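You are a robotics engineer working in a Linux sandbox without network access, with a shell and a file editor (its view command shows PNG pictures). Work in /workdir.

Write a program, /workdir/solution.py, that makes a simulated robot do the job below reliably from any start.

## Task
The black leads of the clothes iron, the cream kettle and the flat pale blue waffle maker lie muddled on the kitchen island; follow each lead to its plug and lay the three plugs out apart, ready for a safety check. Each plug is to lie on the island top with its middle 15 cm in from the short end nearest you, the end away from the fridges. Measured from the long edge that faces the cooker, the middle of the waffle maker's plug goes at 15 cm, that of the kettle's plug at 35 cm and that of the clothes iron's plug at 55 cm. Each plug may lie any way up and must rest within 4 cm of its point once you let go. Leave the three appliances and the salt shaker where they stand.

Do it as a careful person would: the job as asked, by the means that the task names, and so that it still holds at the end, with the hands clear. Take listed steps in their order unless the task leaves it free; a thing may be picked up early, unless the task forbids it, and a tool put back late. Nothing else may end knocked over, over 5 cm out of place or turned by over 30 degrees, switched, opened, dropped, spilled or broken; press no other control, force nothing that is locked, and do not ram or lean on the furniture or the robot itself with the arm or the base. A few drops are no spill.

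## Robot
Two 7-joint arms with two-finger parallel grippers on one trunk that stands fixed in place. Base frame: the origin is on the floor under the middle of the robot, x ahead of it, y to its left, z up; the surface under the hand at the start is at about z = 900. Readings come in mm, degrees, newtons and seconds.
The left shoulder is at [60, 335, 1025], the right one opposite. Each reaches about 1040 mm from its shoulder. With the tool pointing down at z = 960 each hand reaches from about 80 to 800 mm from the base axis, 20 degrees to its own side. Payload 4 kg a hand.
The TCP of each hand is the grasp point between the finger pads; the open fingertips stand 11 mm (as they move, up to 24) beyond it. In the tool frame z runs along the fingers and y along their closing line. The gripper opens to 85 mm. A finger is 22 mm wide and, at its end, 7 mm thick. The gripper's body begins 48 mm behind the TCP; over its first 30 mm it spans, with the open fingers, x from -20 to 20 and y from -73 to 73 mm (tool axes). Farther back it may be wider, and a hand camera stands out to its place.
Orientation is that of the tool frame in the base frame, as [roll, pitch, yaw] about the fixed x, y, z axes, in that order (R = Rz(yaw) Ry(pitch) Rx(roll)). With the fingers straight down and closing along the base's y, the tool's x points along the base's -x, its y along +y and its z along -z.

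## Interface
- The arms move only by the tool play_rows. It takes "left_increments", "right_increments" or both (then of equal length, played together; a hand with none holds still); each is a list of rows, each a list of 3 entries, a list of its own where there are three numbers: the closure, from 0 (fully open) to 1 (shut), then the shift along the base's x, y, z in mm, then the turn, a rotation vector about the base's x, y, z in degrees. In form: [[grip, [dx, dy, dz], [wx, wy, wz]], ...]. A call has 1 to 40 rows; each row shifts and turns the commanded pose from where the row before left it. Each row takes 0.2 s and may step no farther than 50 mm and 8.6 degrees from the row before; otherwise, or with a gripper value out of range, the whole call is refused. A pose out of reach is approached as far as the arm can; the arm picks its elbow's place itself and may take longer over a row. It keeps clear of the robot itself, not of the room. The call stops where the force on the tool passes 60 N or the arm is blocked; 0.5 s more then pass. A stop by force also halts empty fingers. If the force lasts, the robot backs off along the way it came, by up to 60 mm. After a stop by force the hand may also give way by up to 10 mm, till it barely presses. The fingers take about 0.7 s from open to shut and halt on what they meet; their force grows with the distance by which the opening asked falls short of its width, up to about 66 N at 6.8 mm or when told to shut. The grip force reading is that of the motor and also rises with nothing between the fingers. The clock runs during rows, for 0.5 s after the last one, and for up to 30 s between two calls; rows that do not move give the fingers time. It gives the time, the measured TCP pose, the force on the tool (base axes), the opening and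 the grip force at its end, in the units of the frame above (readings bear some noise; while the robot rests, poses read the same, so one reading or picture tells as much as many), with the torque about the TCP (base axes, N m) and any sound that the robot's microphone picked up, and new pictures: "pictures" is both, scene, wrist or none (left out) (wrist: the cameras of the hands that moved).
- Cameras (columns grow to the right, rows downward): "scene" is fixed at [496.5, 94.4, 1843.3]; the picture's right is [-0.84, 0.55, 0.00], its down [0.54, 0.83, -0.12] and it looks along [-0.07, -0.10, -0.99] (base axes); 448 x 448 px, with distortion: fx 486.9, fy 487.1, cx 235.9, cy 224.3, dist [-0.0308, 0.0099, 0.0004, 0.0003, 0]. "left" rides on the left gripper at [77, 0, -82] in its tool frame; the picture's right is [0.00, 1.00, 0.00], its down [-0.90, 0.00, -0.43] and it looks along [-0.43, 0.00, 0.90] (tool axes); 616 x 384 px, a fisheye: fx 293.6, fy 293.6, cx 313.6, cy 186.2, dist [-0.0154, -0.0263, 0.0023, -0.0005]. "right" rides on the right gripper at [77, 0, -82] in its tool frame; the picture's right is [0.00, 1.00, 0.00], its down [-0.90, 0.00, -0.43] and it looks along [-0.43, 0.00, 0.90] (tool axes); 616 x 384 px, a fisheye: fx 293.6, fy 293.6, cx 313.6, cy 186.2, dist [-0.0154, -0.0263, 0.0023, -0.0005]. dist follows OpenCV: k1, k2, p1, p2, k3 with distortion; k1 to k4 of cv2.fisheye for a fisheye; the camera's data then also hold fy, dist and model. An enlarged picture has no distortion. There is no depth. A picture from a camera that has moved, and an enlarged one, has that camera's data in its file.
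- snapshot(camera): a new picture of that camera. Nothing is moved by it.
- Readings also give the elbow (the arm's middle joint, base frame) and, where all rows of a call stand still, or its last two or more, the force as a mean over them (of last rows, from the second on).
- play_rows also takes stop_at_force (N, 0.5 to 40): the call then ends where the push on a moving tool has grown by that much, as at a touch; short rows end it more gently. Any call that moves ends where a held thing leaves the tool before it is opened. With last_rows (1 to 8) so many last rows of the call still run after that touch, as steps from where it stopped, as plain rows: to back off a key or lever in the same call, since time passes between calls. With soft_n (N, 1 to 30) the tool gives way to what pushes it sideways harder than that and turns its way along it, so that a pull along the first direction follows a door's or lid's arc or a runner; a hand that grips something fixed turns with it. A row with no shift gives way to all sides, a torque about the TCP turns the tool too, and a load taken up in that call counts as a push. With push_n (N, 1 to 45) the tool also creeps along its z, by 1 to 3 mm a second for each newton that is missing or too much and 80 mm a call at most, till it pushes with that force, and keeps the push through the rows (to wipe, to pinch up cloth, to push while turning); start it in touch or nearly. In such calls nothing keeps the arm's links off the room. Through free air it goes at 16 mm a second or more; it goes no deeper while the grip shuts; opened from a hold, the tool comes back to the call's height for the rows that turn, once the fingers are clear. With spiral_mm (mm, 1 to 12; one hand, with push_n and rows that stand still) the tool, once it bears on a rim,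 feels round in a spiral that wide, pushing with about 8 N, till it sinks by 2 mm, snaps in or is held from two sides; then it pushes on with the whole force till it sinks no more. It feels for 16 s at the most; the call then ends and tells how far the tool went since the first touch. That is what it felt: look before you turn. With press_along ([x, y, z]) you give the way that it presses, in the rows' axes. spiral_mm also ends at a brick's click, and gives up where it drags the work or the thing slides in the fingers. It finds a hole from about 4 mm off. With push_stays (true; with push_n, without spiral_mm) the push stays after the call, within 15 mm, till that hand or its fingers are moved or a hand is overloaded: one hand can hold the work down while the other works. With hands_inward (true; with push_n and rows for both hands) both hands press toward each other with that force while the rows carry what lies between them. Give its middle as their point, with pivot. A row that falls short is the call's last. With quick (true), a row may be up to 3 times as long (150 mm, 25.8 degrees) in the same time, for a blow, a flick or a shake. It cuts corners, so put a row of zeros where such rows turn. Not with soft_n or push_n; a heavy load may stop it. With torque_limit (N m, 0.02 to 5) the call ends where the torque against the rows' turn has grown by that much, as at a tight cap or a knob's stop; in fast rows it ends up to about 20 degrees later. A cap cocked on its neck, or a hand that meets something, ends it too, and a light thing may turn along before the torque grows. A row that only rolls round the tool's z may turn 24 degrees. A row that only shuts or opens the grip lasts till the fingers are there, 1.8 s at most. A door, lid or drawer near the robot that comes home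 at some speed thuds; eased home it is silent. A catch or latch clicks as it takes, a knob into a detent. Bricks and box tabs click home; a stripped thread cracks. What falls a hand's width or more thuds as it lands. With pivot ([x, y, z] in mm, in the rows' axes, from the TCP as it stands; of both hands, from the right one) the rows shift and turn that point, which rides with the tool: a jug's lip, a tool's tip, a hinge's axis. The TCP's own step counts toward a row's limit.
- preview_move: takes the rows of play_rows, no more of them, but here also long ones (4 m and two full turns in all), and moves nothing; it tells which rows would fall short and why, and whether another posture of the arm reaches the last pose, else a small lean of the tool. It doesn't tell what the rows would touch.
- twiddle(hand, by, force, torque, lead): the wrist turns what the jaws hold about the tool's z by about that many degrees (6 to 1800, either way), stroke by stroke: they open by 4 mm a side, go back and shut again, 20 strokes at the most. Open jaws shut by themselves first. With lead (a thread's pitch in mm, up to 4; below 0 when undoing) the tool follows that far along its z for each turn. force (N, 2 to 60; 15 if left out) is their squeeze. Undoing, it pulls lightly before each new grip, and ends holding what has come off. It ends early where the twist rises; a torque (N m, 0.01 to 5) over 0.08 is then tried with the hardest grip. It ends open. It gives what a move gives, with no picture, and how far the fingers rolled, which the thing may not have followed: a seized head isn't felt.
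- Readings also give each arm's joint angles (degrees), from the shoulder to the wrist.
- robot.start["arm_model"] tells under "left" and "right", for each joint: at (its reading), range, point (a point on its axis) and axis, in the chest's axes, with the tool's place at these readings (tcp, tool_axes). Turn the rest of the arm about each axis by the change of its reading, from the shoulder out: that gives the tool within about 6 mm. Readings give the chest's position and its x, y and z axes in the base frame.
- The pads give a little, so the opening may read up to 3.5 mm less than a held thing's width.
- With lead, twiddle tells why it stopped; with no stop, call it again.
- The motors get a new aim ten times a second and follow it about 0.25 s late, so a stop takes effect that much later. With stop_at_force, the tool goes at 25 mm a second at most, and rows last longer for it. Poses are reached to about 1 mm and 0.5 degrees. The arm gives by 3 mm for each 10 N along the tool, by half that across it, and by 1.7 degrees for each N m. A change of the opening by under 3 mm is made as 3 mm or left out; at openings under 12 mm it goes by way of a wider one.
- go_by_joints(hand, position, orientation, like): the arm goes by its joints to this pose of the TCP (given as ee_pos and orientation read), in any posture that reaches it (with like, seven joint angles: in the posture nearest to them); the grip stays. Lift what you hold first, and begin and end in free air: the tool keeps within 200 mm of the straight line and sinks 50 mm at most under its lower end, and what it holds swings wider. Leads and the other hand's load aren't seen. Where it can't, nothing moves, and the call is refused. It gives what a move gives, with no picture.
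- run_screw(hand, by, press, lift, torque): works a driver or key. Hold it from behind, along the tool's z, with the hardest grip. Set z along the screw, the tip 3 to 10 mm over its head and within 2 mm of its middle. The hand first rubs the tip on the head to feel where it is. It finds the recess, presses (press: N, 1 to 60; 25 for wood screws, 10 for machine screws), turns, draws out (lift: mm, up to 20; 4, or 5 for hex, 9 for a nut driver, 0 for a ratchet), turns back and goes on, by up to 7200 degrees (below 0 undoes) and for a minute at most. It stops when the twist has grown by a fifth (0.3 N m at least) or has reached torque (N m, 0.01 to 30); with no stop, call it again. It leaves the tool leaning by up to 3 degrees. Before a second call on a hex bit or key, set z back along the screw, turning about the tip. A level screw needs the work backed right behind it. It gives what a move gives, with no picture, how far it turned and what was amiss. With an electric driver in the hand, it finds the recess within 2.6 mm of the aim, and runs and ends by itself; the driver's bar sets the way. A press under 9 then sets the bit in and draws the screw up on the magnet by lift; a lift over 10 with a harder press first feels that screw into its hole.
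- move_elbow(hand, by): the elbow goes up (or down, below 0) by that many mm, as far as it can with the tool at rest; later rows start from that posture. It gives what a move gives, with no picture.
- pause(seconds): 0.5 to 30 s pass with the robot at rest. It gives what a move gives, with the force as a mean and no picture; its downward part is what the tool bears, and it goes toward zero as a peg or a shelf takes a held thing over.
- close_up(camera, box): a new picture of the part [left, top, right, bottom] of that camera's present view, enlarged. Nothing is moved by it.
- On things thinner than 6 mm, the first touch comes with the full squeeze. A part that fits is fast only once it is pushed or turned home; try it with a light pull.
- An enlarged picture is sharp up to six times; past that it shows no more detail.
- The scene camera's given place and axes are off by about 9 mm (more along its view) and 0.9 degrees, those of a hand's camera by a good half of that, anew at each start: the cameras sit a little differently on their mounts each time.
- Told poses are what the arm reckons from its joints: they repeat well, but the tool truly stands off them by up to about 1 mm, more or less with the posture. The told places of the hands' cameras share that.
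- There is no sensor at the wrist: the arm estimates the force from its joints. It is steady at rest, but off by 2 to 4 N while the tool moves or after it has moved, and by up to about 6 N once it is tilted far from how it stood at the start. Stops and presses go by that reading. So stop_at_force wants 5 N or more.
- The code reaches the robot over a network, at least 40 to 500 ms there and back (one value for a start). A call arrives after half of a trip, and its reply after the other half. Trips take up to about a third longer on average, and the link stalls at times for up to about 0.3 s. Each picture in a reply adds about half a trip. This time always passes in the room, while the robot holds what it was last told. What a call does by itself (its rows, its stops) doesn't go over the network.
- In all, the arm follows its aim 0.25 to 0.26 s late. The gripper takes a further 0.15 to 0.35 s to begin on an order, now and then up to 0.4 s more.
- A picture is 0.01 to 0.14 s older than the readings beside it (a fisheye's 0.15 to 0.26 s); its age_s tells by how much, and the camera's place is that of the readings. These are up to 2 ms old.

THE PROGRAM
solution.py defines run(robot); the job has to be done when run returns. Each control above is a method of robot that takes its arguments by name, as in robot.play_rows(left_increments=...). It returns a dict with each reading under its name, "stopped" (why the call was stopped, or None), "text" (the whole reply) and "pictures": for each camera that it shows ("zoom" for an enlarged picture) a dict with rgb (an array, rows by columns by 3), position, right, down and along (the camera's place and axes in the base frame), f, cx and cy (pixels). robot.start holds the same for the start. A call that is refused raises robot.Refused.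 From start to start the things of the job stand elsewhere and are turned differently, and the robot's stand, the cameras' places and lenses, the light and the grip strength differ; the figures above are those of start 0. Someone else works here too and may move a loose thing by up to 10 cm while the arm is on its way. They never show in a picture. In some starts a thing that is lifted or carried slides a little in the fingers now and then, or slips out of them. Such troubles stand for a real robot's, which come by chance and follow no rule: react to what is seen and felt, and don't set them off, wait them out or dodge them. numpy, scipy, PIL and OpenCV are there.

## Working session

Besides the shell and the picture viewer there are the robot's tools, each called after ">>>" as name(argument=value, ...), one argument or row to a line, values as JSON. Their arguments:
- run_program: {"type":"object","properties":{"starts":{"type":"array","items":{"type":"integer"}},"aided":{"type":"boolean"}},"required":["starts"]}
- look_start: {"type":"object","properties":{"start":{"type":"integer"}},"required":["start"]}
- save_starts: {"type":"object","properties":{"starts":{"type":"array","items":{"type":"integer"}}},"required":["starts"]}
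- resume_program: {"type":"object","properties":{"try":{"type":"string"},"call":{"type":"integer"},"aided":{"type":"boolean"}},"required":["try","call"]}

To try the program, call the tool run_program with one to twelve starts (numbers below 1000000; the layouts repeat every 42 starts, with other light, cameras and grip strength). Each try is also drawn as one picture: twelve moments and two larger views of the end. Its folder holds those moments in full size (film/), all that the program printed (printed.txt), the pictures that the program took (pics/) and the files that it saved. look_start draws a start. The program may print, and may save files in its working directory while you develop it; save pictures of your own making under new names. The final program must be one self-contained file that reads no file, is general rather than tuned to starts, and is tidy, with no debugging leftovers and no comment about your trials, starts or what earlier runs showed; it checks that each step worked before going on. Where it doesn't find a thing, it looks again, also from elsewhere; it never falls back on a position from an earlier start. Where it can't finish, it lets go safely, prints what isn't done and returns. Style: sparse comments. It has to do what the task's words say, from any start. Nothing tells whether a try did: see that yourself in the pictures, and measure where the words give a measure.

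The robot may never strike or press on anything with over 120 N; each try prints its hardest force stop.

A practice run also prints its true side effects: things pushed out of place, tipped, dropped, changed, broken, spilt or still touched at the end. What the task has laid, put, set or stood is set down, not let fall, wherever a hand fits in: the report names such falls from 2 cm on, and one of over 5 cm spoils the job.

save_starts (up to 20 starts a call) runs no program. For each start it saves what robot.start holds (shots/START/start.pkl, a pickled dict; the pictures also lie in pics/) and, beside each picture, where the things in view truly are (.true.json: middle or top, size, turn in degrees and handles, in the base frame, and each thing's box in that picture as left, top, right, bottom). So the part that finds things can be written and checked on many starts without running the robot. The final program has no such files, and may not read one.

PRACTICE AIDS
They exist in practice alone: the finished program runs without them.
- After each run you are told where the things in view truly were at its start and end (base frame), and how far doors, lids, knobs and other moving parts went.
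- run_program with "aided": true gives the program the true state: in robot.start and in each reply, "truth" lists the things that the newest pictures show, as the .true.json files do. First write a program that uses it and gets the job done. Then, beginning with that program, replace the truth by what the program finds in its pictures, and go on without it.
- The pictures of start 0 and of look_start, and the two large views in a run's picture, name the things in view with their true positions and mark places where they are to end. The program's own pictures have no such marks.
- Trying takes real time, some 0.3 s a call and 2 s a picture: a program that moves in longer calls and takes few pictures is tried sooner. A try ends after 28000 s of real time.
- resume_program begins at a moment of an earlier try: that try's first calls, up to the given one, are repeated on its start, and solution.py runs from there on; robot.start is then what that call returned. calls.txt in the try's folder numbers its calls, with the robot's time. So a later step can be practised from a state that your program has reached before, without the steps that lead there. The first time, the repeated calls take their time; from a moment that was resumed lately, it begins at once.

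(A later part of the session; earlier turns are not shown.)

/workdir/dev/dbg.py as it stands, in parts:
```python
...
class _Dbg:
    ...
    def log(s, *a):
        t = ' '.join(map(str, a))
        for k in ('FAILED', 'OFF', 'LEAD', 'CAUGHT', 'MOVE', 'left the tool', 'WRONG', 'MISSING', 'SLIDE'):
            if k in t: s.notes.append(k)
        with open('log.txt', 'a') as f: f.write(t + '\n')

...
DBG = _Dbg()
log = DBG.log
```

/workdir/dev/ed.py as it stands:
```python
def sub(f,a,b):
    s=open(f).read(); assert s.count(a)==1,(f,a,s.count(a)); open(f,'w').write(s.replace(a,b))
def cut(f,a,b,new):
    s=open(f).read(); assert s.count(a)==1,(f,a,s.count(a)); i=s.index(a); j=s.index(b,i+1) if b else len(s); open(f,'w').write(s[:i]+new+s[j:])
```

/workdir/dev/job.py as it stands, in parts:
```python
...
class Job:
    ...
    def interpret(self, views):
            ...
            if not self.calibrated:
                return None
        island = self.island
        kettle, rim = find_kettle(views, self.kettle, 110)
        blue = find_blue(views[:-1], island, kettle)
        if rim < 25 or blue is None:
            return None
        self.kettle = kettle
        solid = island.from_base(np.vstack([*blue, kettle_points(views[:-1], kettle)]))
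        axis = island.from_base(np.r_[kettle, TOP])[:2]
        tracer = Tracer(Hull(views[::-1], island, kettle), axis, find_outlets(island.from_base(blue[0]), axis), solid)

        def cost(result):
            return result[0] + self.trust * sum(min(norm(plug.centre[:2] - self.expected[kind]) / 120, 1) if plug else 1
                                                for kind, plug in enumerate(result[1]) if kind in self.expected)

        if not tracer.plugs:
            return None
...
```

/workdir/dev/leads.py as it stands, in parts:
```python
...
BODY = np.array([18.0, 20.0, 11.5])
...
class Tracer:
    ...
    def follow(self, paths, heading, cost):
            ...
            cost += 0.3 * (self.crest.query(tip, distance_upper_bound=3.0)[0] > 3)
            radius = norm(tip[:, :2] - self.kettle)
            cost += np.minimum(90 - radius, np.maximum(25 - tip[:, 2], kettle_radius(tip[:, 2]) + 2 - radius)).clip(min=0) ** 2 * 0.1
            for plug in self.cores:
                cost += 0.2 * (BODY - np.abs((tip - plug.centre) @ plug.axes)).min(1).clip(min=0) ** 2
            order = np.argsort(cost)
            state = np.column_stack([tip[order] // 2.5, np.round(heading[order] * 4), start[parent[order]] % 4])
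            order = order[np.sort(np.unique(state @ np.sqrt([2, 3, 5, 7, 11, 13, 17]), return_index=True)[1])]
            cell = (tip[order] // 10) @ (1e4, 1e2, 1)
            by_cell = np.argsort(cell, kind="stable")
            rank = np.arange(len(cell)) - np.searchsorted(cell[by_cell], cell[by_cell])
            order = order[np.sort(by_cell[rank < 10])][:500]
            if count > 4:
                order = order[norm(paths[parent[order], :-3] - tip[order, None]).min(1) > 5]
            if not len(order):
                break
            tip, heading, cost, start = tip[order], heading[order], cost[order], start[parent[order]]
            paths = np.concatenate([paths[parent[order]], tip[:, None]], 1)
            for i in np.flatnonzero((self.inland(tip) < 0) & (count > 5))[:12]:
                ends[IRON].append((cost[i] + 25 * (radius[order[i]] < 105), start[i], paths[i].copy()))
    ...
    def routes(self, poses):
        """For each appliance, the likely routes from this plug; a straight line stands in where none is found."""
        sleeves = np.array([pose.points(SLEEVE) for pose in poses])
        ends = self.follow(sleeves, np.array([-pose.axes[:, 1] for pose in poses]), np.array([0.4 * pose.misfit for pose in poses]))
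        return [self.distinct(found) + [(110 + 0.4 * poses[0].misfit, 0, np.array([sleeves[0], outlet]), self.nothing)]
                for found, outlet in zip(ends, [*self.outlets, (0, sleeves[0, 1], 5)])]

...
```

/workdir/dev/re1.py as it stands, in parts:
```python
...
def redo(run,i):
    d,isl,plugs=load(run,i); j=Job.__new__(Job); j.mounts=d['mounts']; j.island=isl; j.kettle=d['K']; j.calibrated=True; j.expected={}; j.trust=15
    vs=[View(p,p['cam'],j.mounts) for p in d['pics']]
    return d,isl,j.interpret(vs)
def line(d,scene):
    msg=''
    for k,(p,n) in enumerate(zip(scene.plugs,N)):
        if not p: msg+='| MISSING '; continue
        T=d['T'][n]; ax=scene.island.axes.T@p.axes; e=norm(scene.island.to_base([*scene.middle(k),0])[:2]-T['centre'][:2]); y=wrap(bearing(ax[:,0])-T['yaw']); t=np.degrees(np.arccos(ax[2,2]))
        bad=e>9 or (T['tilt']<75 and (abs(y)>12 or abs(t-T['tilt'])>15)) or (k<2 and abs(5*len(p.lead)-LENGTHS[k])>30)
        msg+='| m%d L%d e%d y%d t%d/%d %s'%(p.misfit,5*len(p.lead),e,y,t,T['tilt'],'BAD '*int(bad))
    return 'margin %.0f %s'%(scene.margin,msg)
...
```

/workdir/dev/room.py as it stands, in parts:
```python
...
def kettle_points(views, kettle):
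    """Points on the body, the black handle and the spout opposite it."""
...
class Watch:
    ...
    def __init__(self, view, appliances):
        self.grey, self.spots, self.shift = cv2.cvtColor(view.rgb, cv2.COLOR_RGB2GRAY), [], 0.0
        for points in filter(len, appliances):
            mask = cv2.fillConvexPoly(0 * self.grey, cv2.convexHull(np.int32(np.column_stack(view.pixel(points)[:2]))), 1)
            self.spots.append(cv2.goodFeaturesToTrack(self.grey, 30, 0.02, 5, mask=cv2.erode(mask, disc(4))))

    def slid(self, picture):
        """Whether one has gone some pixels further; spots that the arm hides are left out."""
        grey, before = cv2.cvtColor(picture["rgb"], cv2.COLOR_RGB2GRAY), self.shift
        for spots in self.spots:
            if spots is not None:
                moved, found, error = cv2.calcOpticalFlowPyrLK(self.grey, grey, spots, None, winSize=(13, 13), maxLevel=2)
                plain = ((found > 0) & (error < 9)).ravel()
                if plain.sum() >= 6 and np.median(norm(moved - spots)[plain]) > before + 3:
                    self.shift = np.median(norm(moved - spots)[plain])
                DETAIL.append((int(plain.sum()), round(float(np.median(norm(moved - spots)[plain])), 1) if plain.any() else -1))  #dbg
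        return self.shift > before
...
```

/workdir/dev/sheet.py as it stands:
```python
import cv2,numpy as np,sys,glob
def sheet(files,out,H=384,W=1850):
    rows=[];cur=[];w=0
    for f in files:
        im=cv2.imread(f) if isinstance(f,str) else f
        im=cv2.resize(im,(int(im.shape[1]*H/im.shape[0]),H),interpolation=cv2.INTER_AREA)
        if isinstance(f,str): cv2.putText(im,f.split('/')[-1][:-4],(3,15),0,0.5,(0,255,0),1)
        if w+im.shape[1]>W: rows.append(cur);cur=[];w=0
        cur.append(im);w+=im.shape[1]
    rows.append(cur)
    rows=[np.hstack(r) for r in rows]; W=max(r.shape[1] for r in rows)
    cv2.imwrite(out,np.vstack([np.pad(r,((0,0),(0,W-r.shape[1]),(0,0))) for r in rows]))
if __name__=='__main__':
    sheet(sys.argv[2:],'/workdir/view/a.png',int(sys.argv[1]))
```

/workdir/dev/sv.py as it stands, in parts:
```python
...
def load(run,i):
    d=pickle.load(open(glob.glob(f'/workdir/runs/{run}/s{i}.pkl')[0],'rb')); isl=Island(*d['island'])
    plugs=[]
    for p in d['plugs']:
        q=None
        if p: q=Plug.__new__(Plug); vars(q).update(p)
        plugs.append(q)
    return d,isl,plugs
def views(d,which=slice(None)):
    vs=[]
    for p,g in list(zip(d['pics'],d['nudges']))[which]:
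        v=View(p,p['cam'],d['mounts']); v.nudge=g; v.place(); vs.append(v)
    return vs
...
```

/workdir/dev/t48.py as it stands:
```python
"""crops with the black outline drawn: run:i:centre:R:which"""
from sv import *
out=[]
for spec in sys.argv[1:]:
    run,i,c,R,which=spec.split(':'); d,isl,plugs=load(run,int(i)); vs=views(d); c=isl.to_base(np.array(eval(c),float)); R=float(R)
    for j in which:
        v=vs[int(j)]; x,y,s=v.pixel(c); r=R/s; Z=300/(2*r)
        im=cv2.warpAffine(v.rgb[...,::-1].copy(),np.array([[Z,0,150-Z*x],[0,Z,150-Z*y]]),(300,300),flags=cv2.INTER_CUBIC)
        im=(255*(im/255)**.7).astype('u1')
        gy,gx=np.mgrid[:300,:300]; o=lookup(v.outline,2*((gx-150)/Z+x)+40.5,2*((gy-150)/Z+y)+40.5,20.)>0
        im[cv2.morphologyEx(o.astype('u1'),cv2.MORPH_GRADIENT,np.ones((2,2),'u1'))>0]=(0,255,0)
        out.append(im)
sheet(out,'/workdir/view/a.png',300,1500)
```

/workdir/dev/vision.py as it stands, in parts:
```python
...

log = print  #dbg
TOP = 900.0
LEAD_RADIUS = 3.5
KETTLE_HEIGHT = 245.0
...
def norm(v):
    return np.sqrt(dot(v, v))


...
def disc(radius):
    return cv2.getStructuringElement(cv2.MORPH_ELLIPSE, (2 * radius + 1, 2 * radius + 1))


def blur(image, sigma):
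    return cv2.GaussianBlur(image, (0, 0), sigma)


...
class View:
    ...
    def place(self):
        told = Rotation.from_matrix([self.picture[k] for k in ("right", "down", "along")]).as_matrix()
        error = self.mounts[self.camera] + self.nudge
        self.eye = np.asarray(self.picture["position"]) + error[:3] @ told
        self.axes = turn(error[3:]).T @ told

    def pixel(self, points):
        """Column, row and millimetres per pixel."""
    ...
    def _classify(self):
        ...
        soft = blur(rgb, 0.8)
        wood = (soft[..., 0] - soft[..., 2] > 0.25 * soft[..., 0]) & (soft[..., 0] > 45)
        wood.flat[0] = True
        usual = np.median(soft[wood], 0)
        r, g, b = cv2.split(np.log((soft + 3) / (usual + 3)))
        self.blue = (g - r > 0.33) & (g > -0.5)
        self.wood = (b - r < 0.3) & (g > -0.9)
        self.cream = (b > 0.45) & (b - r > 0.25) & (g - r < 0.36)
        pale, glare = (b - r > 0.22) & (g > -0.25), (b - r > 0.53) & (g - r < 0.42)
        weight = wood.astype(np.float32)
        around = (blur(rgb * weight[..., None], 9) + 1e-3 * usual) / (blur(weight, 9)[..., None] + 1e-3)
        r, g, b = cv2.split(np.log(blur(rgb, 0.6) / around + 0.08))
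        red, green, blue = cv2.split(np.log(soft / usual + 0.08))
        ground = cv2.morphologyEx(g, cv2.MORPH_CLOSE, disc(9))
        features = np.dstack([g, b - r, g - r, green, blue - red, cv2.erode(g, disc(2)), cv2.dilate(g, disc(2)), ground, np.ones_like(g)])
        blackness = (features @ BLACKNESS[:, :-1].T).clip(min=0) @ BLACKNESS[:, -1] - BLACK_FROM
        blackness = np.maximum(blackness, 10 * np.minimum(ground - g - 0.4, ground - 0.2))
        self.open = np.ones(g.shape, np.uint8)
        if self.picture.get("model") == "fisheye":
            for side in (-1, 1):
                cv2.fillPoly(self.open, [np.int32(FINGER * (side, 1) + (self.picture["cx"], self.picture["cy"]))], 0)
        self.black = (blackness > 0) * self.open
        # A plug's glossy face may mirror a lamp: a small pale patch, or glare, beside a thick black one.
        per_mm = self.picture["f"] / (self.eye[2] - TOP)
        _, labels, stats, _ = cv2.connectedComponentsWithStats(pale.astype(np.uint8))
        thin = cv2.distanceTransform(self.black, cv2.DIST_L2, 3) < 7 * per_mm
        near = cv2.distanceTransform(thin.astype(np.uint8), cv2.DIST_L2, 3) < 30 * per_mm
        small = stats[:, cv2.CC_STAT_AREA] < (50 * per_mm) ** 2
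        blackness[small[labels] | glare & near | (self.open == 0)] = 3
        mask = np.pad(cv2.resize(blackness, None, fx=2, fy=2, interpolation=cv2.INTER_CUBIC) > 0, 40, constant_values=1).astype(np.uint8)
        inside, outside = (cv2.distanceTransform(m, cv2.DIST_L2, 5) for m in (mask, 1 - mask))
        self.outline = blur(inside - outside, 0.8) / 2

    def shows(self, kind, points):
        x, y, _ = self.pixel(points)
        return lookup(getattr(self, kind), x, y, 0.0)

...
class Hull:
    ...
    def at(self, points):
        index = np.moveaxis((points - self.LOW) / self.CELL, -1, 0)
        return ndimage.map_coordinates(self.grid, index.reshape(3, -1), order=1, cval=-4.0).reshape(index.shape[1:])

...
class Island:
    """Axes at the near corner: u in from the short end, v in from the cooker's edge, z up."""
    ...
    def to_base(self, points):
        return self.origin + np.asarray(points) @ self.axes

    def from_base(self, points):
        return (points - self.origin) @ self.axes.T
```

View /workdir/view/a.png

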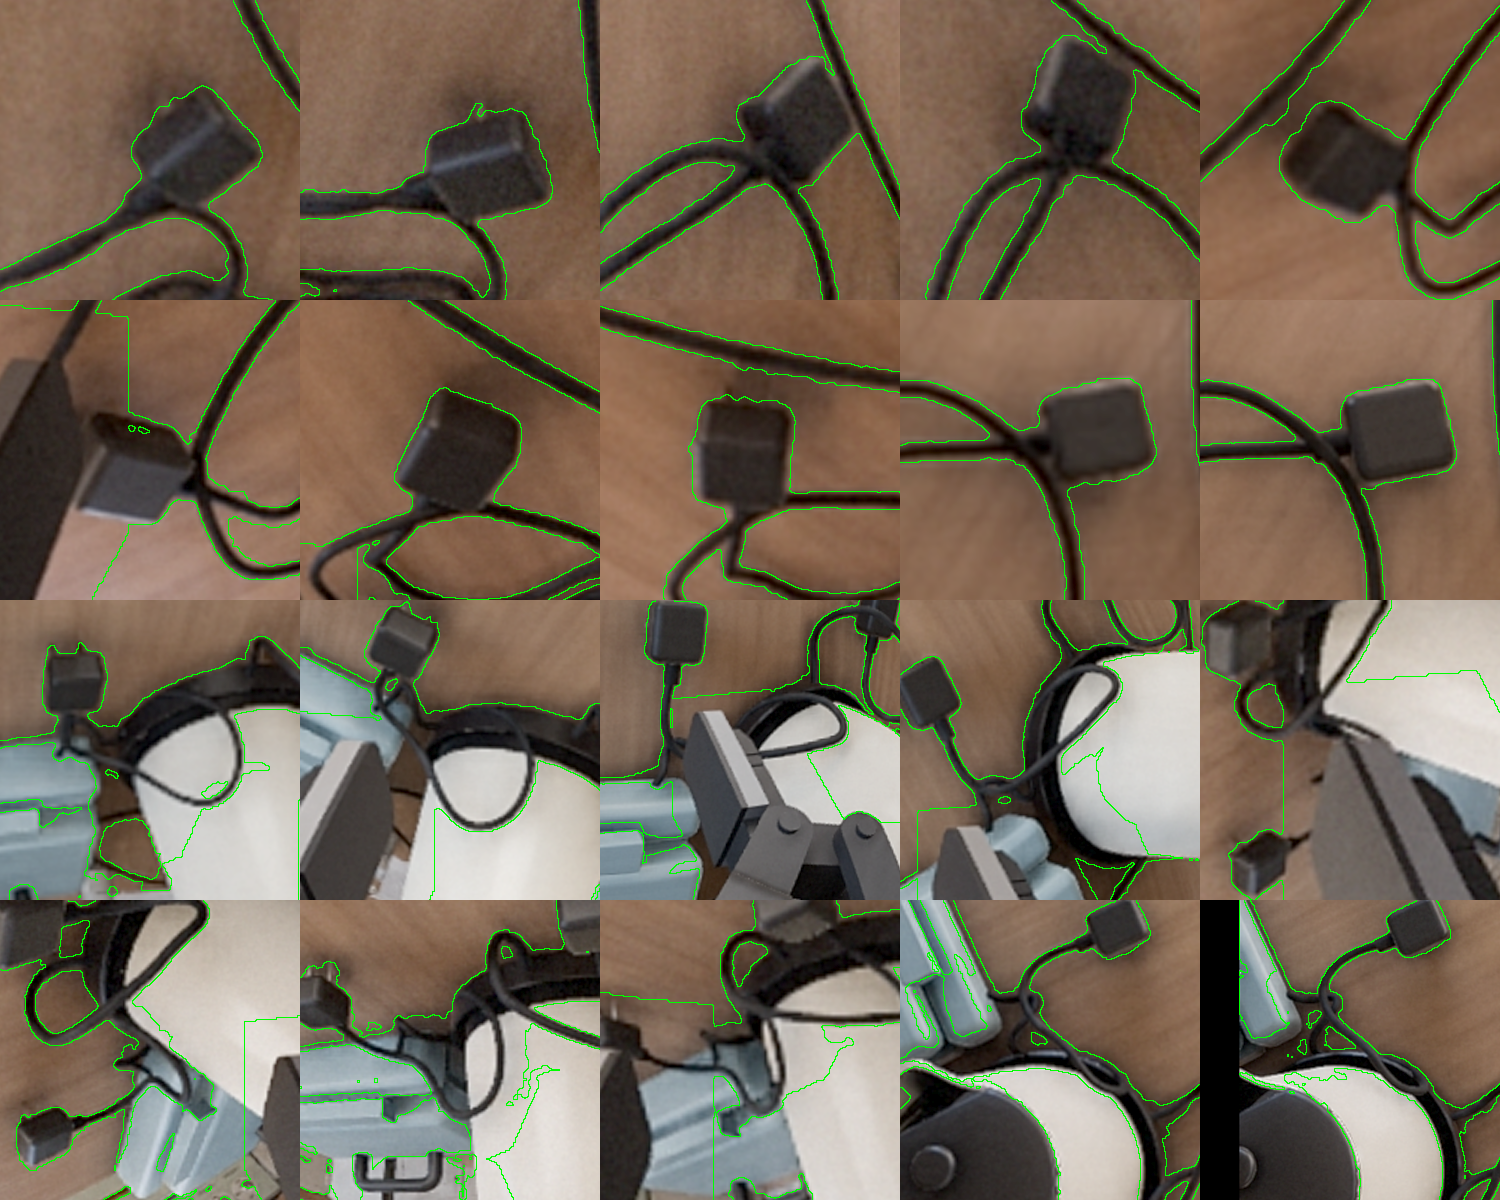

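```bash
cd /workdir/dev; export OMP_NUM_THREADS=1 OPENBLAS_NUM_THREADS=1; cat > t49.py <<'E'
from re1 import *
np.set_printoptions(linewidth=200,suppress=True)
run,i,kind=sys.argv[1].split(':'); kind=int(kind)
d,isl,scene=redo(run,int(i)); tr=J.DBG.tracer; print(line(d,scene))
p=scene.plugs[kind]
poses=min(tr.plugs,key=lambda q:norm(q[0].centre-p.centre))
print([ (q[0].centre.round(),round(q[0].misfit)) for q in tr.plugs], len(tr.cores))
for r in sorted(tr.routes(poses)[kind],key=lambda r:r[0])[:12]: print('%.0f'%r[0],r[1],5*len(r[2]),r[3].sum())
if len(sys.argv)>2:
    a,b=map(int,sys.argv[2:4])
    for q in p.lead[a:b]: print(q.round(1),tr.hull.at(q[None]).round(1),[(BODY - np.abs((q - c.centre) @ c.axes)).min().round(1) for c in tr.cores])
E
python t49.py 022_start80:0:0 20 60;
```

```text
margin 118 | m0 L585 e0 y0 t0/0 BAD | m8 L320 e0 y0 t2/0 | m2 L275 e1 y0 t11/11 
[(array([309., 178.,  31.]), 0), (array([248., 417.,  30.]), 2), (array([177., 291.,  31.]), 9)] 3
106 0 580 46
107 0 585 47
110 0 10 0
130 0 655 64
[199.7 231.3  47.4] [2.6] [np.float64(-91.2), np.float64(-139.6), np.float64(-39.3)]
[197.8 235.9  47.2] [2.6] [np.float64(-93.2), np.float64(-137.8), np.float64(-34.6)]
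[197.4 240.9  47.1] [2.] [np.float64(-93.8), np.float64(-134.6), np.float64(-30.6)]
[197.4 245.8  46.3] [1.9] [np.float64(-94.1), np.float64(-131.4), np.float64(-26.9)]
[197.7 250.7  45. ] [2.1] [np.float64(-93.9), np.float64(-128.1), np.float64(-23.5)]
[198.3 255.2  43.1] [2.3] [np.float64(-93.5), np.float64(-124.8), np.float64(-20.5)]
[198.9 259.8  41.2] [2.3] [np.float64(-93.0), np.float64(-121.5), np.float64(-17.6)]
[199.1 264.2  38.7] [3.] [np.float64(-92.9), np.float64(-118.7), np.float64(-14.5)]
[199.4 268.5  36.2] [4.4] [np.float64(-92.8), np.float64(-116.0), np.float64(-11.4)]
[199.6 272.9  33.8] [4.6] [np.float64(-92.7), np.float64(-113.2), np.float64(-8.4)]
[199.8 277.2  31.3] [4.5] [np.float64(-92.6), np.float64(-110.5), np.float64(-5.3)]
[199.7 281.2  28.4] [4.7] [np.float64(-92.9), np.float64(-108.3), np.float64(-2.2)]
[198.9 285.2  25.5] [4.5] [np.float64(-93.8), np.float64(-106.6), np.float64(1.2)]
[197.8 288.7  22.1] [4.4] [np.float64(-95.0), np.float64(-105.5), np.float64(1.8)]
[196.4 291.7  18.3] [2.5] [np.float64(-96.4), np.float64(-105.0), np.float64(-2.1)]
[194.5 294.4  14.6] [0.8] [np.float64(-98.4), np.float64(-105.1), np.float64(-5.8)]
[191.3 297.1  11.8] [1.] [np.float64(-101.7), np.float64(-106.0), np.float64(-8.6)]
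[187.6 300.2  10.4] [1.9] [np.float64(-105.5), np.float64(-106.7), np.float64(-10.0)]
[183.8 303.4  10.6] [2.3] [np.float64(-109.4), np.float64(-107.1), np.float64(-9.9)]
[180.2 306.4  12.3] [1.4] [np.float64(-113.1), np.float64(-107.1), np.float64(-8.2)]
[177.3 309.   15.4] [1.3] [np.float64(-116.2), np.float64(-106.9), np.float64(-5.1)]
[175.2 310.9  19.5] [2.] [np.float64(-118.4), np.float64(-106.3), np.float64(-1.0)]
[173.3 312.2  23.9] [1.] [np.float64(-120.4), np.float64(-105.9), np.float64(1.6)]
[171.8 312.   28.7] [1.] [np.float64(-122.0), np.float64(-106.3), np.float64(0.7)]
[170.9 311.5  33.6] [1.6] [np.float64(-122.9), np.float64(-106.4), np.float64(0.4)]
[170.3 310.5  38.5] [1.8] [np.float64(-123.5), np.float64(-106.7), np.float64(0.8)]
[170.3 308.1  42.8] [2.7] [np.float64(-123.5), np.float64(-107.6), np.float64(0.4)]
[170.2 305.6  47.2] [2.7] [np.float64(-123.4), np.float64(-108.6), np.float64(-4.0)]
[170.2 302.   50.6] [1.4] [np.float64(-123.4), np.float64(-110.6), np.float64(-7.6)]
[170.  297.4  52.7] [2.] [np.float64(-123.4), np.float64(-113.4), np.float64(-9.9)]
[171.  292.6  53.7] [2.2] [np.float64(-122.3), np.float64(-116.0), np.float64(-11.0)]
[173.  288.   53.5] [0.6] [np.float64(-120.1), np.float64(-117.8), np.float64(-11.0)]
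[175.9 284.1  52.3] [-0.9] [np.float64(-117.1), np.float64(-118.7), np.float64(-9.8)]
[179.5 282.4  49.4] [0.5] [np.float64(-113.3), np.float64(-117.9), np.float64(-6.9)]
[183.6 282.1  46.5] [2.4] [np.float64(-109.2), np.float64(-115.7), np.float64(-3.9)]
[188.  281.5  44.2] [3.4] [np.float64(-104.7), np.float64(-113.5), np.float64(-1.5)]
[192.7 281.2  42.5] [3.8] [np.float64(-100.0), np.float64(-110.7), np.float64(0.4)]
[197.1 281.3  40.2] [3.2] [np.float64(-95.6), np.float64(-108.0), np.float64(-0.4)]
[201.5 282.   37.9] [2.2] [np.float64(-91.2), np.float64(-104.8), np.float64(-2.8)]
[205.5 283.1  35. ] [1.2] [np.float64(-87.2), np.float64(-101.8), np.float64(-4.7)]
```

```bash
cd /workdir/dev; export OMP_NUM_THREADS=1 OPENBLAS_NUM_THREADS=1; mkdir -p reg; python - <<'E'
import glob,random,re
random.seed(1)
bad=[b for b in open('bad.txt').read().split() if b[:3]>='013' and not b.startswith('016_start31')]
bad=[b for b in bad if not b.startswith(('013_start27','015_start27')) or int(b.split(':')[1]) in (0,2,4,7)]
bad+=['011_start6:1','011_start6:2','011_start6:5','011_start15:3','010_start2:0','010_start2:2','010_start12:0','010_start12:1','010_start10:0','010_start8:0','010_start7:3']
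allp=[f.split('/')[2]+':'+re.search(r's(\d+)\.pkl',f).group(1) for f in sorted(glob.glob('../runs/0[12]*/s*.pkl')) if f.split('/')[2][:3]>='013' and '016_start31' not in f and not f.split('/')[2].startswith(('018','019','020'))]
first=[a for a in allp if a.endswith(':0')]
rest=random.sample([a for a in allp if a not in first and a not in bad],25)
S=sorted(set(bad+first+rest)); print(len(S)); open('reg/set.txt','w').write(' '.join(S))
E
cat > reg.py <<'E'
"""reg.py name [substr...]: re-interpret the regression set with the present code"""
from re1 import *
import multiprocessing as mp
def one(a):
    run,i=a.split(':'); t=time.time()
    try: d,isl,scene=redo(run,int(i))
    except Exception as e: return '%s ERR %r'%(a,e)
    return '%s %s strays %d %.0fs'%(a,scene and line(d,scene),len(scene.strays) if scene else 0,time.time()-t)
if __name__=='__main__':
    S=open('reg/set.txt').read().split()
    if len(sys.argv)>2: S=[s for s in S if any(k in s for k in sys.argv[2:])]
    with mp.Pool(2,maxtasksperchild=10) as p, open('reg/%s.txt'%sys.argv[1],'w') as f:
        for r in p.imap(one,S): f.write(r+'\n'); f.flush()
E
cat > regc.py <<'E'
import sys,re,numpy as np
R=[{l.split()[0]:l.strip() for l in open('/workdir/dev/reg/%s.txt'%n)} for n in sys.argv[1:]]
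keys=[k for k in R[-1] if all(k in r for r in R)]
isbad=lambda l:l.count('BAD')+l.count('MISSING')+3*('None' in l or 'ERR' in l)
for n,r in zip(sys.argv[1:],R):
    L=[r[k] for k in keys]; m=np.array([int(x) for l in L for x in re.findall(r'\| m(\d+)',l)]); g=np.array([float(x) for l in L for x in re.findall(r'margin (\d+)',l)])
    wrong=sum(any(int(e)>25 for e in re.findall(r' e(\d+)',l)) for l in L)
    print(n,len(L),'bad',sum(map(isbad,L)),'wrong',wrong,'misfit mean %.1f p95 %.0f'%(m.mean(),np.percentile(m,95)),'margin',np.percentile(g,(5,20,50)).round(),'strays',np.median([int(re.search(r'strays (\d+)',l).group(1)) for l in L if 'strays' in l]),'t',np.mean([int(l.split()[-1][:-1]) for l in L if 'strays' in l]).round(1))
for k in keys:
    if isbad(R[-1][k]): print(('NEW  ' if not isbad(R[0][k]) else '     ')+re.sub(r' strays.*','',R[-1][k]))
E
mkdir -p base; cp vision.py room.py leads.py job.py base/; nohup python reg.py base > /dev/null 2>&1 &
sleep 575; wc -l reg/base.txt
```

```text
107
92 reg/base.txt
```

```bash
cd /workdir/dev; sleep 100; export OMP_NUM_THREADS=1 OPENBLAS_NUM_THREADS=1; python regc.py base; cat > t50.py <<'E'
from sv import *
for spec in sys.argv[1:]:
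    run,i=spec.split(':'); d,isl,plugs=load(run,int(i))
    o=[]
    for p in d['pics']:
        soft=blur(p['rgb'].astype('f4'),.8); wood=(soft[...,0]-soft[...,2]>.25*soft[...,0])&(soft[...,0]>45); u=np.median(soft[wood],0); o.append('%.2f/%.2f'%(np.log(u[0]/u[2]),wood.mean()))
    print(spec,*o)
E
python t50.py 022_start82:0 022_start82:2 016_start27:1 021_start17:1 022_start81:2 016_start33:9 015_start20:5 010_start2:0 011_start6:2
```

```text
base 107 bad 29 wrong 4 misfit mean 13.0 p95 48 margin [21. 44. 86.] strays 332.0 t 12.4
     013_start20:2 margin 124 | m128 L450 e1 y-25 t69/70 BAD | m10 L325 e1 y-1 t2/3 | m5 L145 e1 y0 t7/8 
     013_start20:3 margin 98 | m134 L450 e1 y-18 t70/70 BAD | m7 L330 e2 y0 t6/3 | m3 L145 e1 y0 t7/8 
     013_start25:0 margin 51 | m71 L450 e3 y2 t19/0 BAD | m6 L325 e2 y0 t3/3 | m5 L345 e2 y-1 t5/8 
     013_start26:0 margin 40 | m30 L455 e2 y0 t4/1 | m4 L320 e3 y-1 t19/2 BAD | m0 L245 e0 y0 t2/0 
     013_start27:0 margin 38 | m2 L380 e0 y1 t2/3 BAD | m4 L325 e1 y-1 t12/10 | m1 L165 e0 y0 t0/1 
     013_start27:6 margin 44 | m13 L10 e0 y5 t49/45 BAD | m12 L325 e0 y0 t47/45 | m19 L130 e3 y0 t15/6 
     015_start20:5 margin 79 | m133 L450 e10 y-145 t108/52 BAD | m0 L330 e0 y-1 t1/1 | m3 L145 e1 y0 t6/7 
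     015_start27:0 margin 116 | m3 L385 e0 y0 t4/3 BAD | m3 L325 e1 y0 t11/10 | m1 L165 e0 y0 t1/1 
     015_start27:2 margin 21 | m18 L90 e0 y-2 t54/54 BAD | m4 L340 e1 y-1 t2/2 | m8 L130 e2 y-1 t12/6 
     015_start27:4 margin 29 | m14 L10 e0 y2 t56/55 BAD | m9 L330 e0 y0 t43/42 | m4 L130 e1 y-1 t9/6 
     015_start27:7 margin 78 | m24 L10 e1 y-1 t71/70 BAD | m33 L325 e0 y0 t89/90 | m17 L130 e3 y0 t18/6 
     015_start5:11 margin 94 | m32 L350 e4 y-168 t74/90 BAD | m10 L325 e1 y0 t37/36 | m4 L160 e2 y0 t7/7 
     016_start27:0 margin 56 | m3 L365 e0 y1 t4/3 BAD | m2 L325 e1 y0 t11/10 | m1 L165 e0 y1 t0/1 
     016_start27:1 margin 42 | m3 L95 e0 y1 t4/3 BAD | m6 L325 e1 y2 t11/10 | m2 L165 e0 y0 t0/1 
     016_start27:2 margin 8 | m10 L500 e196 y-4 t14/3 BAD | m3 L285 e196 y5 t4/10 BAD | m20 L125 e3 y0 t17/7 
     016_start27:3 margin 86 | m23 L520 e0 y-2 t9/11 BAD | m34 L325 e2 y-7 t6/10 | m9 L125 e2 y0 t13/7 
     016_start27:6 margin 11 | m3 L575 e159 y22 t8/15 BAD | m24 L505 e160 y-23 t19/10 BAD | m18 L125 e3 y0 t18/7 
     016_start27:7 margin 3 | m7 L10 e396 y-165 t9/10 BAD | m3 L325 e0 y0 t8/10 | m26 L420 e398 y163 t10/7 BAD 
     016_start27:8 margin 3 | m25 L10 e1 y-1 t16/10 BAD | m0 L325 e1 y0 t2/5 | m9 L125 e2 y0 t12/7 
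     017_start41:0 margin 33 | m11 L445 e2 y0 t13/17 | m55 L455 e8 y2 t47/5 BAD | m4 L280 e1 y0 t25/23 
     022_start80:0 margin 118 | m0 L585 e0 y0 t0/0 BAD | m8 L320 e0 y0 t2/0 | m2 L275 e1 y0 t11/11 
     022_start82:0 margin 41 | m48 L10 e1 y-2 t9/1 BAD | m9 L325 e2 y0 t6/4 | m2 L410 e1 y0 t5/3 
     022_start82:1 margin 78 | m29 L10 e0 y-1 t12/0 BAD | m2 L325 e2 y0 t3/4 | m8 L240 e1 y1 t42/41 
     022_start82:2 margin 141 | MISSING | m2 L315 e1 y0 t6/4 | m9 L235 e1 y1 t41/41 
     022_start83:1 margin 1 | m11 L455 e1 y0 t18/17 | m13 L10 e130 y22 t25/5 BAD | m5 L430 e131 y-25 t6/23 BAD 
022_start82:0 0.44/0.26 0.40/0.27 0.41/0.37 0.45/0.35 0.38/0.23 0.38/0.21 0.36/0.21 0.43/0.27 0.48/0.63 0.46/0.67
022_start82:2 0.44/0.26 0.42/0.29 0.42/0.37 0.44/0.34 0.37/0.24 0.36/0.23 0.36/0.25 0.43/0.30 0.48/0.63 0.47/0.67
016_start27:1 0.64/0.43 0.63/0.54 0.56/0.49 0.58/0.48 0.62/0.50 0.65/0.43 0.65/0.51 0.68/0.46 0.59/0.67 0.61/0.75
021_start17:1 0.56/0.45 0.52/0.50 0.50/0.43 0.53/0.43 0.50/0.46 0.47/0.54 0.47/0.53 0.52/0.40 0.58/0.60 0.59/0.78
022_start81:2 0.48/0.36 0.46/0.46 0.45/0.49 0.49/0.41 0.50/0.41 0.45/0.41 0.47/0.47 0.58/0.49 0.56/0.69 0.52/0.77
016_start33:9 0.54/0.44 0.49/0.50 0.51/0.41 0.53/0.44 0.49/0.43 0.46/0.49 0.46/0.47 0.48/0.38 0.48/0.62 0.46/0.70
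015_start20:5 0.48/0.35 0.45/0.35 0.46/0.34 0.43/0.33 0.54/0.47 0.51/0.56 0.54/0.53 0.56/0.42 0.57/0.69 0.56/0.77
010_start2:0 0.62/0.60 0.63/0.65 0.58/0.61 0.63/0.56 0.55/0.52 0.62/0.49 0.57/0.57 0.64/0.55 0.57/0.61 0.60/0.78
011_start6:2 0.75/0.64 0.78/0.69 0.80/0.66 0.80/0.63 0.69/0.53 0.69/0.53 0.72/0.57 0.70/0.53 0.69/0.68 0.72/0.80
```

```bash
cd /workdir/dev; export OMP_NUM_THREADS=1 OPENBLAS_NUM_THREADS=1; cat > t51.py <<'E'
"""crops about a plug: run:i:kind:which"""
import sys,subprocess
from sv import *
N=['waffle iron plug','kettle base plug','iron plug']; a=[]
for spec in sys.argv[1:]:
    run,i,k,w=spec.split(':'); d,isl,_=load(run,int(i)); c=isl.from_base(np.array(d['T'][N[int(k)]]['centre']))+(0,0,5)
    a.append('%s:%s:%s:55:%s'%(run,i,tuple(c.round().tolist()),w))
subprocess.run(['python','t48.py',*a])
E
python t51.py 013_start20:2:0:0123456789 015_start20:5:0:0123456789 
```

```text
(no output)
```

View /workdir/view/a.png

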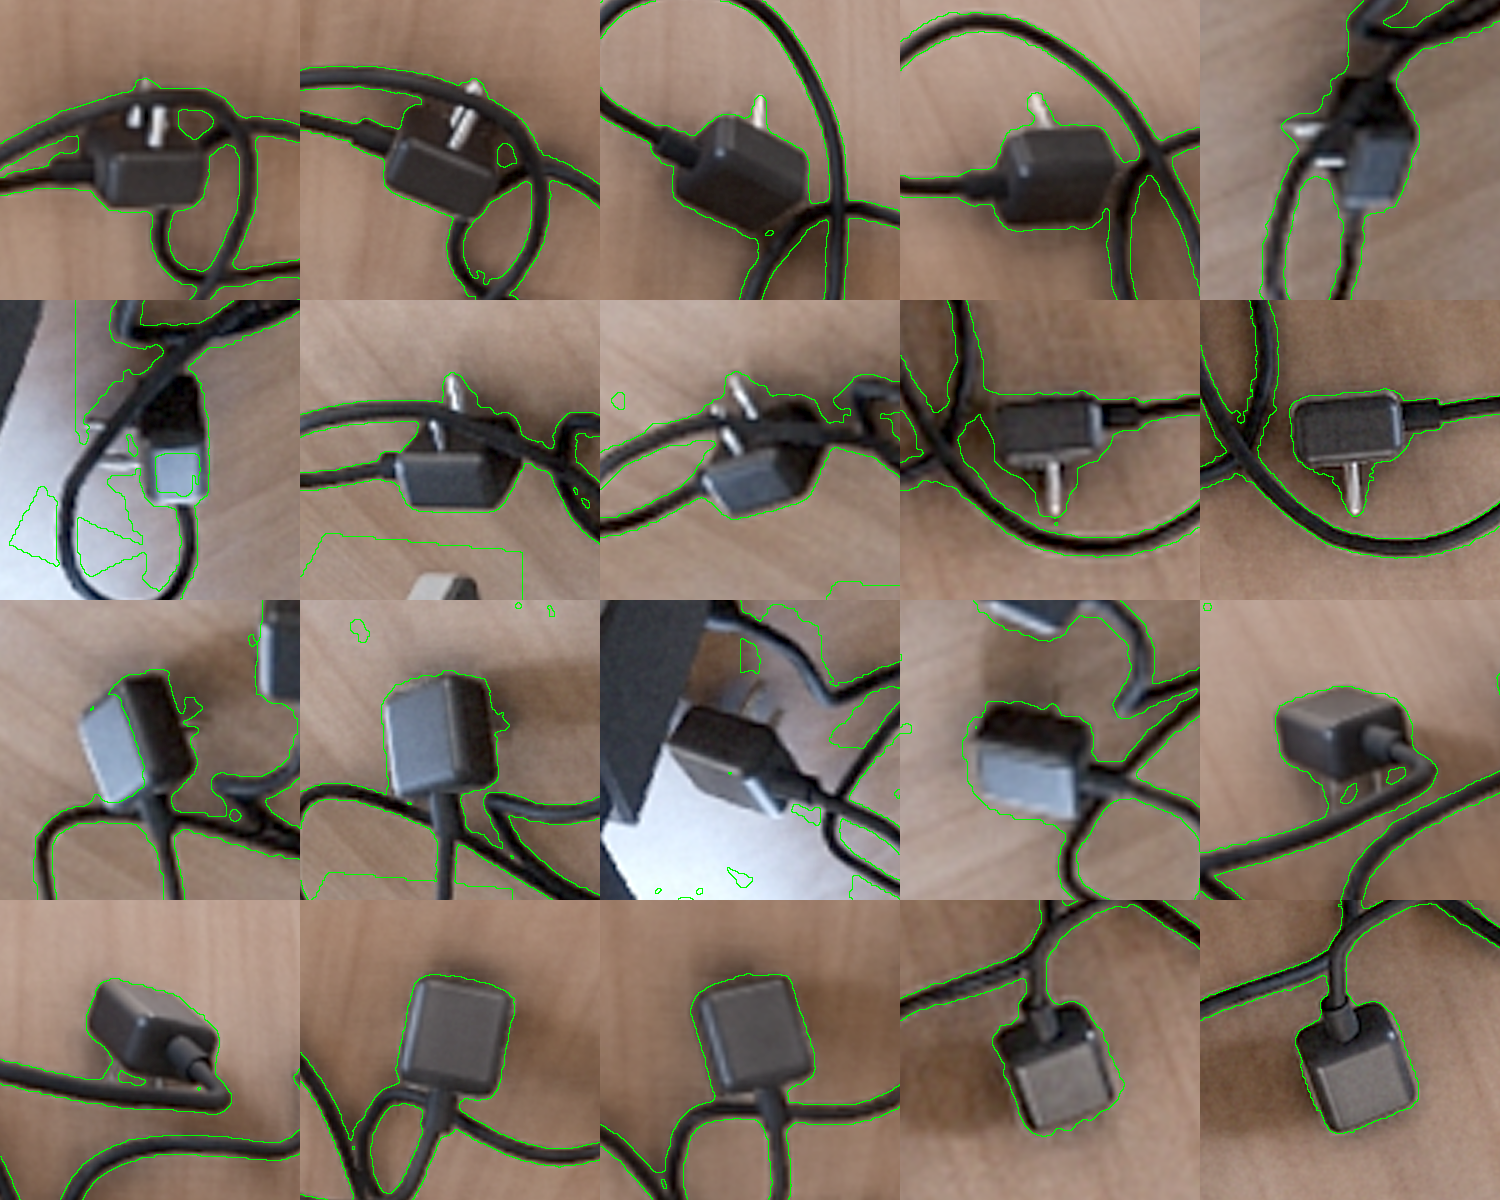

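```bash
cd /workdir/dev; export OMP_NUM_THREADS=1 OPENBLAS_NUM_THREADS=1; python - <<'E'
from ed import *
sub('vision.py',"        pale, glare = (b - r > 0.22) & (g > -0.25), (b - r > 0.53) & (g - r < 0.42)\n",
"        pale, glare = (b - r > 0.22) & (g > -0.25), b - r > min(np.log(usual[0] / usual[2]), 0.53)\n")
sub('vision.py',"""        blackness = np.maximum(blackness, 10 * np.minimum(ground - g - 0.4, ground - 0.2))
""","""        darker = 10 * np.minimum(ground - g - 0.4, ground - 0.2)
        blackness = np.maximum(blackness, darker)
""")
cut('vision.py',"        blackness[small[labels] | glare & near","    def shows","""        self.on_wood = np.where(small[labels] | glare & (near | bool(int(os.environ.get('ANY',0)))), 3, blackness)
        self.on_appliance = np.where(pale & ~small[labels], darker, self.on_wood)
        self.draw_outline([])

    def silhouette(self, points):
        corners = cv2.convexHull(np.int32(np.column_stack(self.pixel(points)[:2])))
        return cv2.fillConvexPoly(0 * self.open, corners, 1)

    def draw_outline(self, appliances):
        \"\"\"In front of an appliance, given by points on it, what is pale is the appliance and no glare.\"\"\"
        blackness = np.where(sum(map(self.silhouette, appliances)), self.on_appliance, self.on_wood)
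        blackness[self.open == 0] = 3
        mask = np.pad(cv2.resize(blackness, None, fx=2, fy=2, interpolation=cv2.INTER_CUBIC) > 0, 40, constant_values=1).astype(np.uint8)
        inside, outside = (cv2.distanceTransform(m, cv2.DIST_L2, 5) for m in (mask, 1 - mask))
        self.outline = blur(inside - outside, 0.8) / 2

""")
sub('vision.py',"log = print  #dbg\n","log = print  #dbg\nimport os  #dbg\n")
cut('room.py',"            mask = cv2.fillConvexPoly(0 * self.grey","\n\n    def slid","""            self.spots.append(cv2.goodFeaturesToTrack(self.grey, 30, 0.02, 5, mask=cv2.erode(view.silhouette(points), disc(4))))""")
sub('job.py',"""        solid = island.from_base(np.vstack([*blue, kettle_points(views[:-1], kettle)]))
""","""        cream = kettle_points(views[:-1], kettle)
        for view in views:
            view.draw_outline([blue[0], cream[norm(cream[:, :2] - kettle) < 85]])
        solid = island.from_base(np.vstack([*blue, cream]))
""")
sub('leads.py',"""            cell = (tip[order] // 10) @ (1e4, 1e2, 1)
""","""            cell = np.column_stack([tip[order] // 10, np.round(heading[order] * 1.5)]) @ np.sqrt([2, 3, 5, 7, 11, 13])
""")
sub('leads.py',"rank < 10])][:500]","rank < 4])][:600]")
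sub('sv.py',"v.place(); vs.append(v)","v.place(); S=Island(*d['island']).to_base(d['solid']); u=d['solid']; k=Island(*d['island']).from_base(np.r_[d['K'],900]); v.draw_outline([S[norm(S[:,:2]-d['K'])<85],S[(u[:,1]<k[1]-90)&(norm(S[:,:2]-d['K'])>115)]]); vs.append(v)")
E
python t48.py "022_start82:2:(155,150,20):90:0123456789" "016_start27:1:(370,260,40):110:0123456789"
```

```text
(no output)
```

View /workdir/view/a.png

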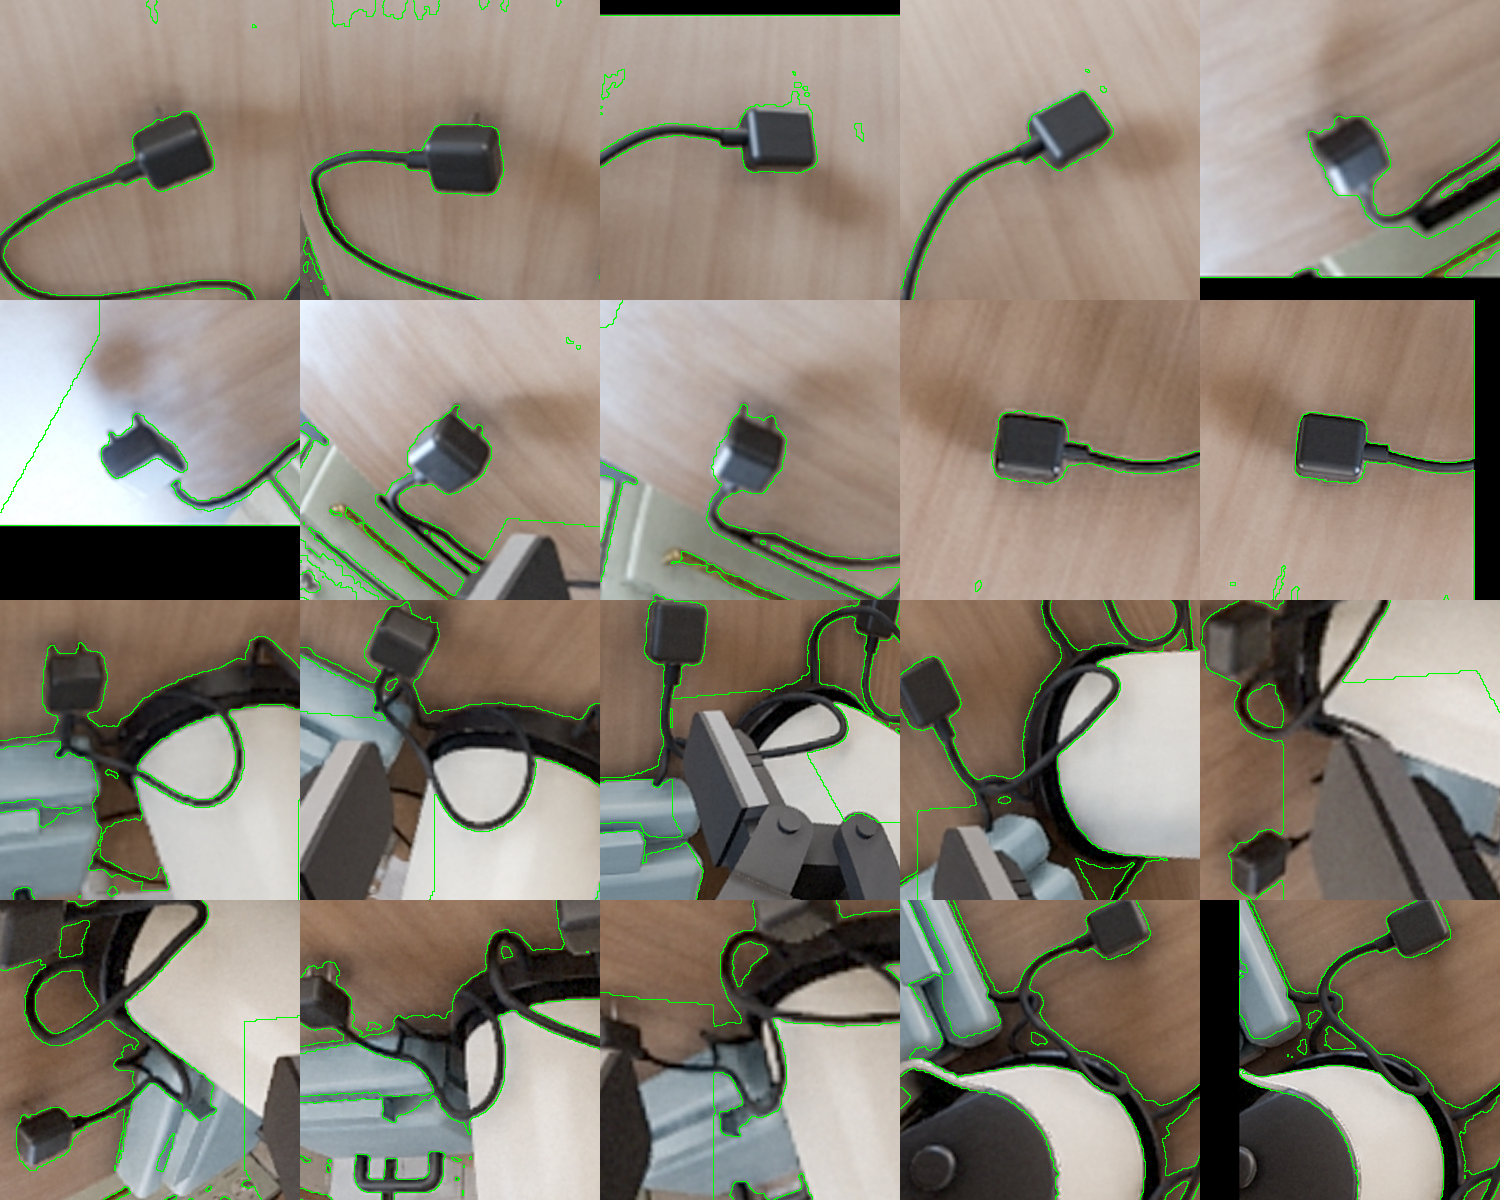

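```bash
cd /workdir/dev; export OMP_NUM_THREADS=1 OPENBLAS_NUM_THREADS=1; ANY=0 python reg.py v1; ANY=1 python reg.py v2; python regc.py base v1; python regc.py base v2
```

```text
Still running in the background as job /tmp/bash_jobs.1000/1f5211d6ab3b (pid 6202).
```

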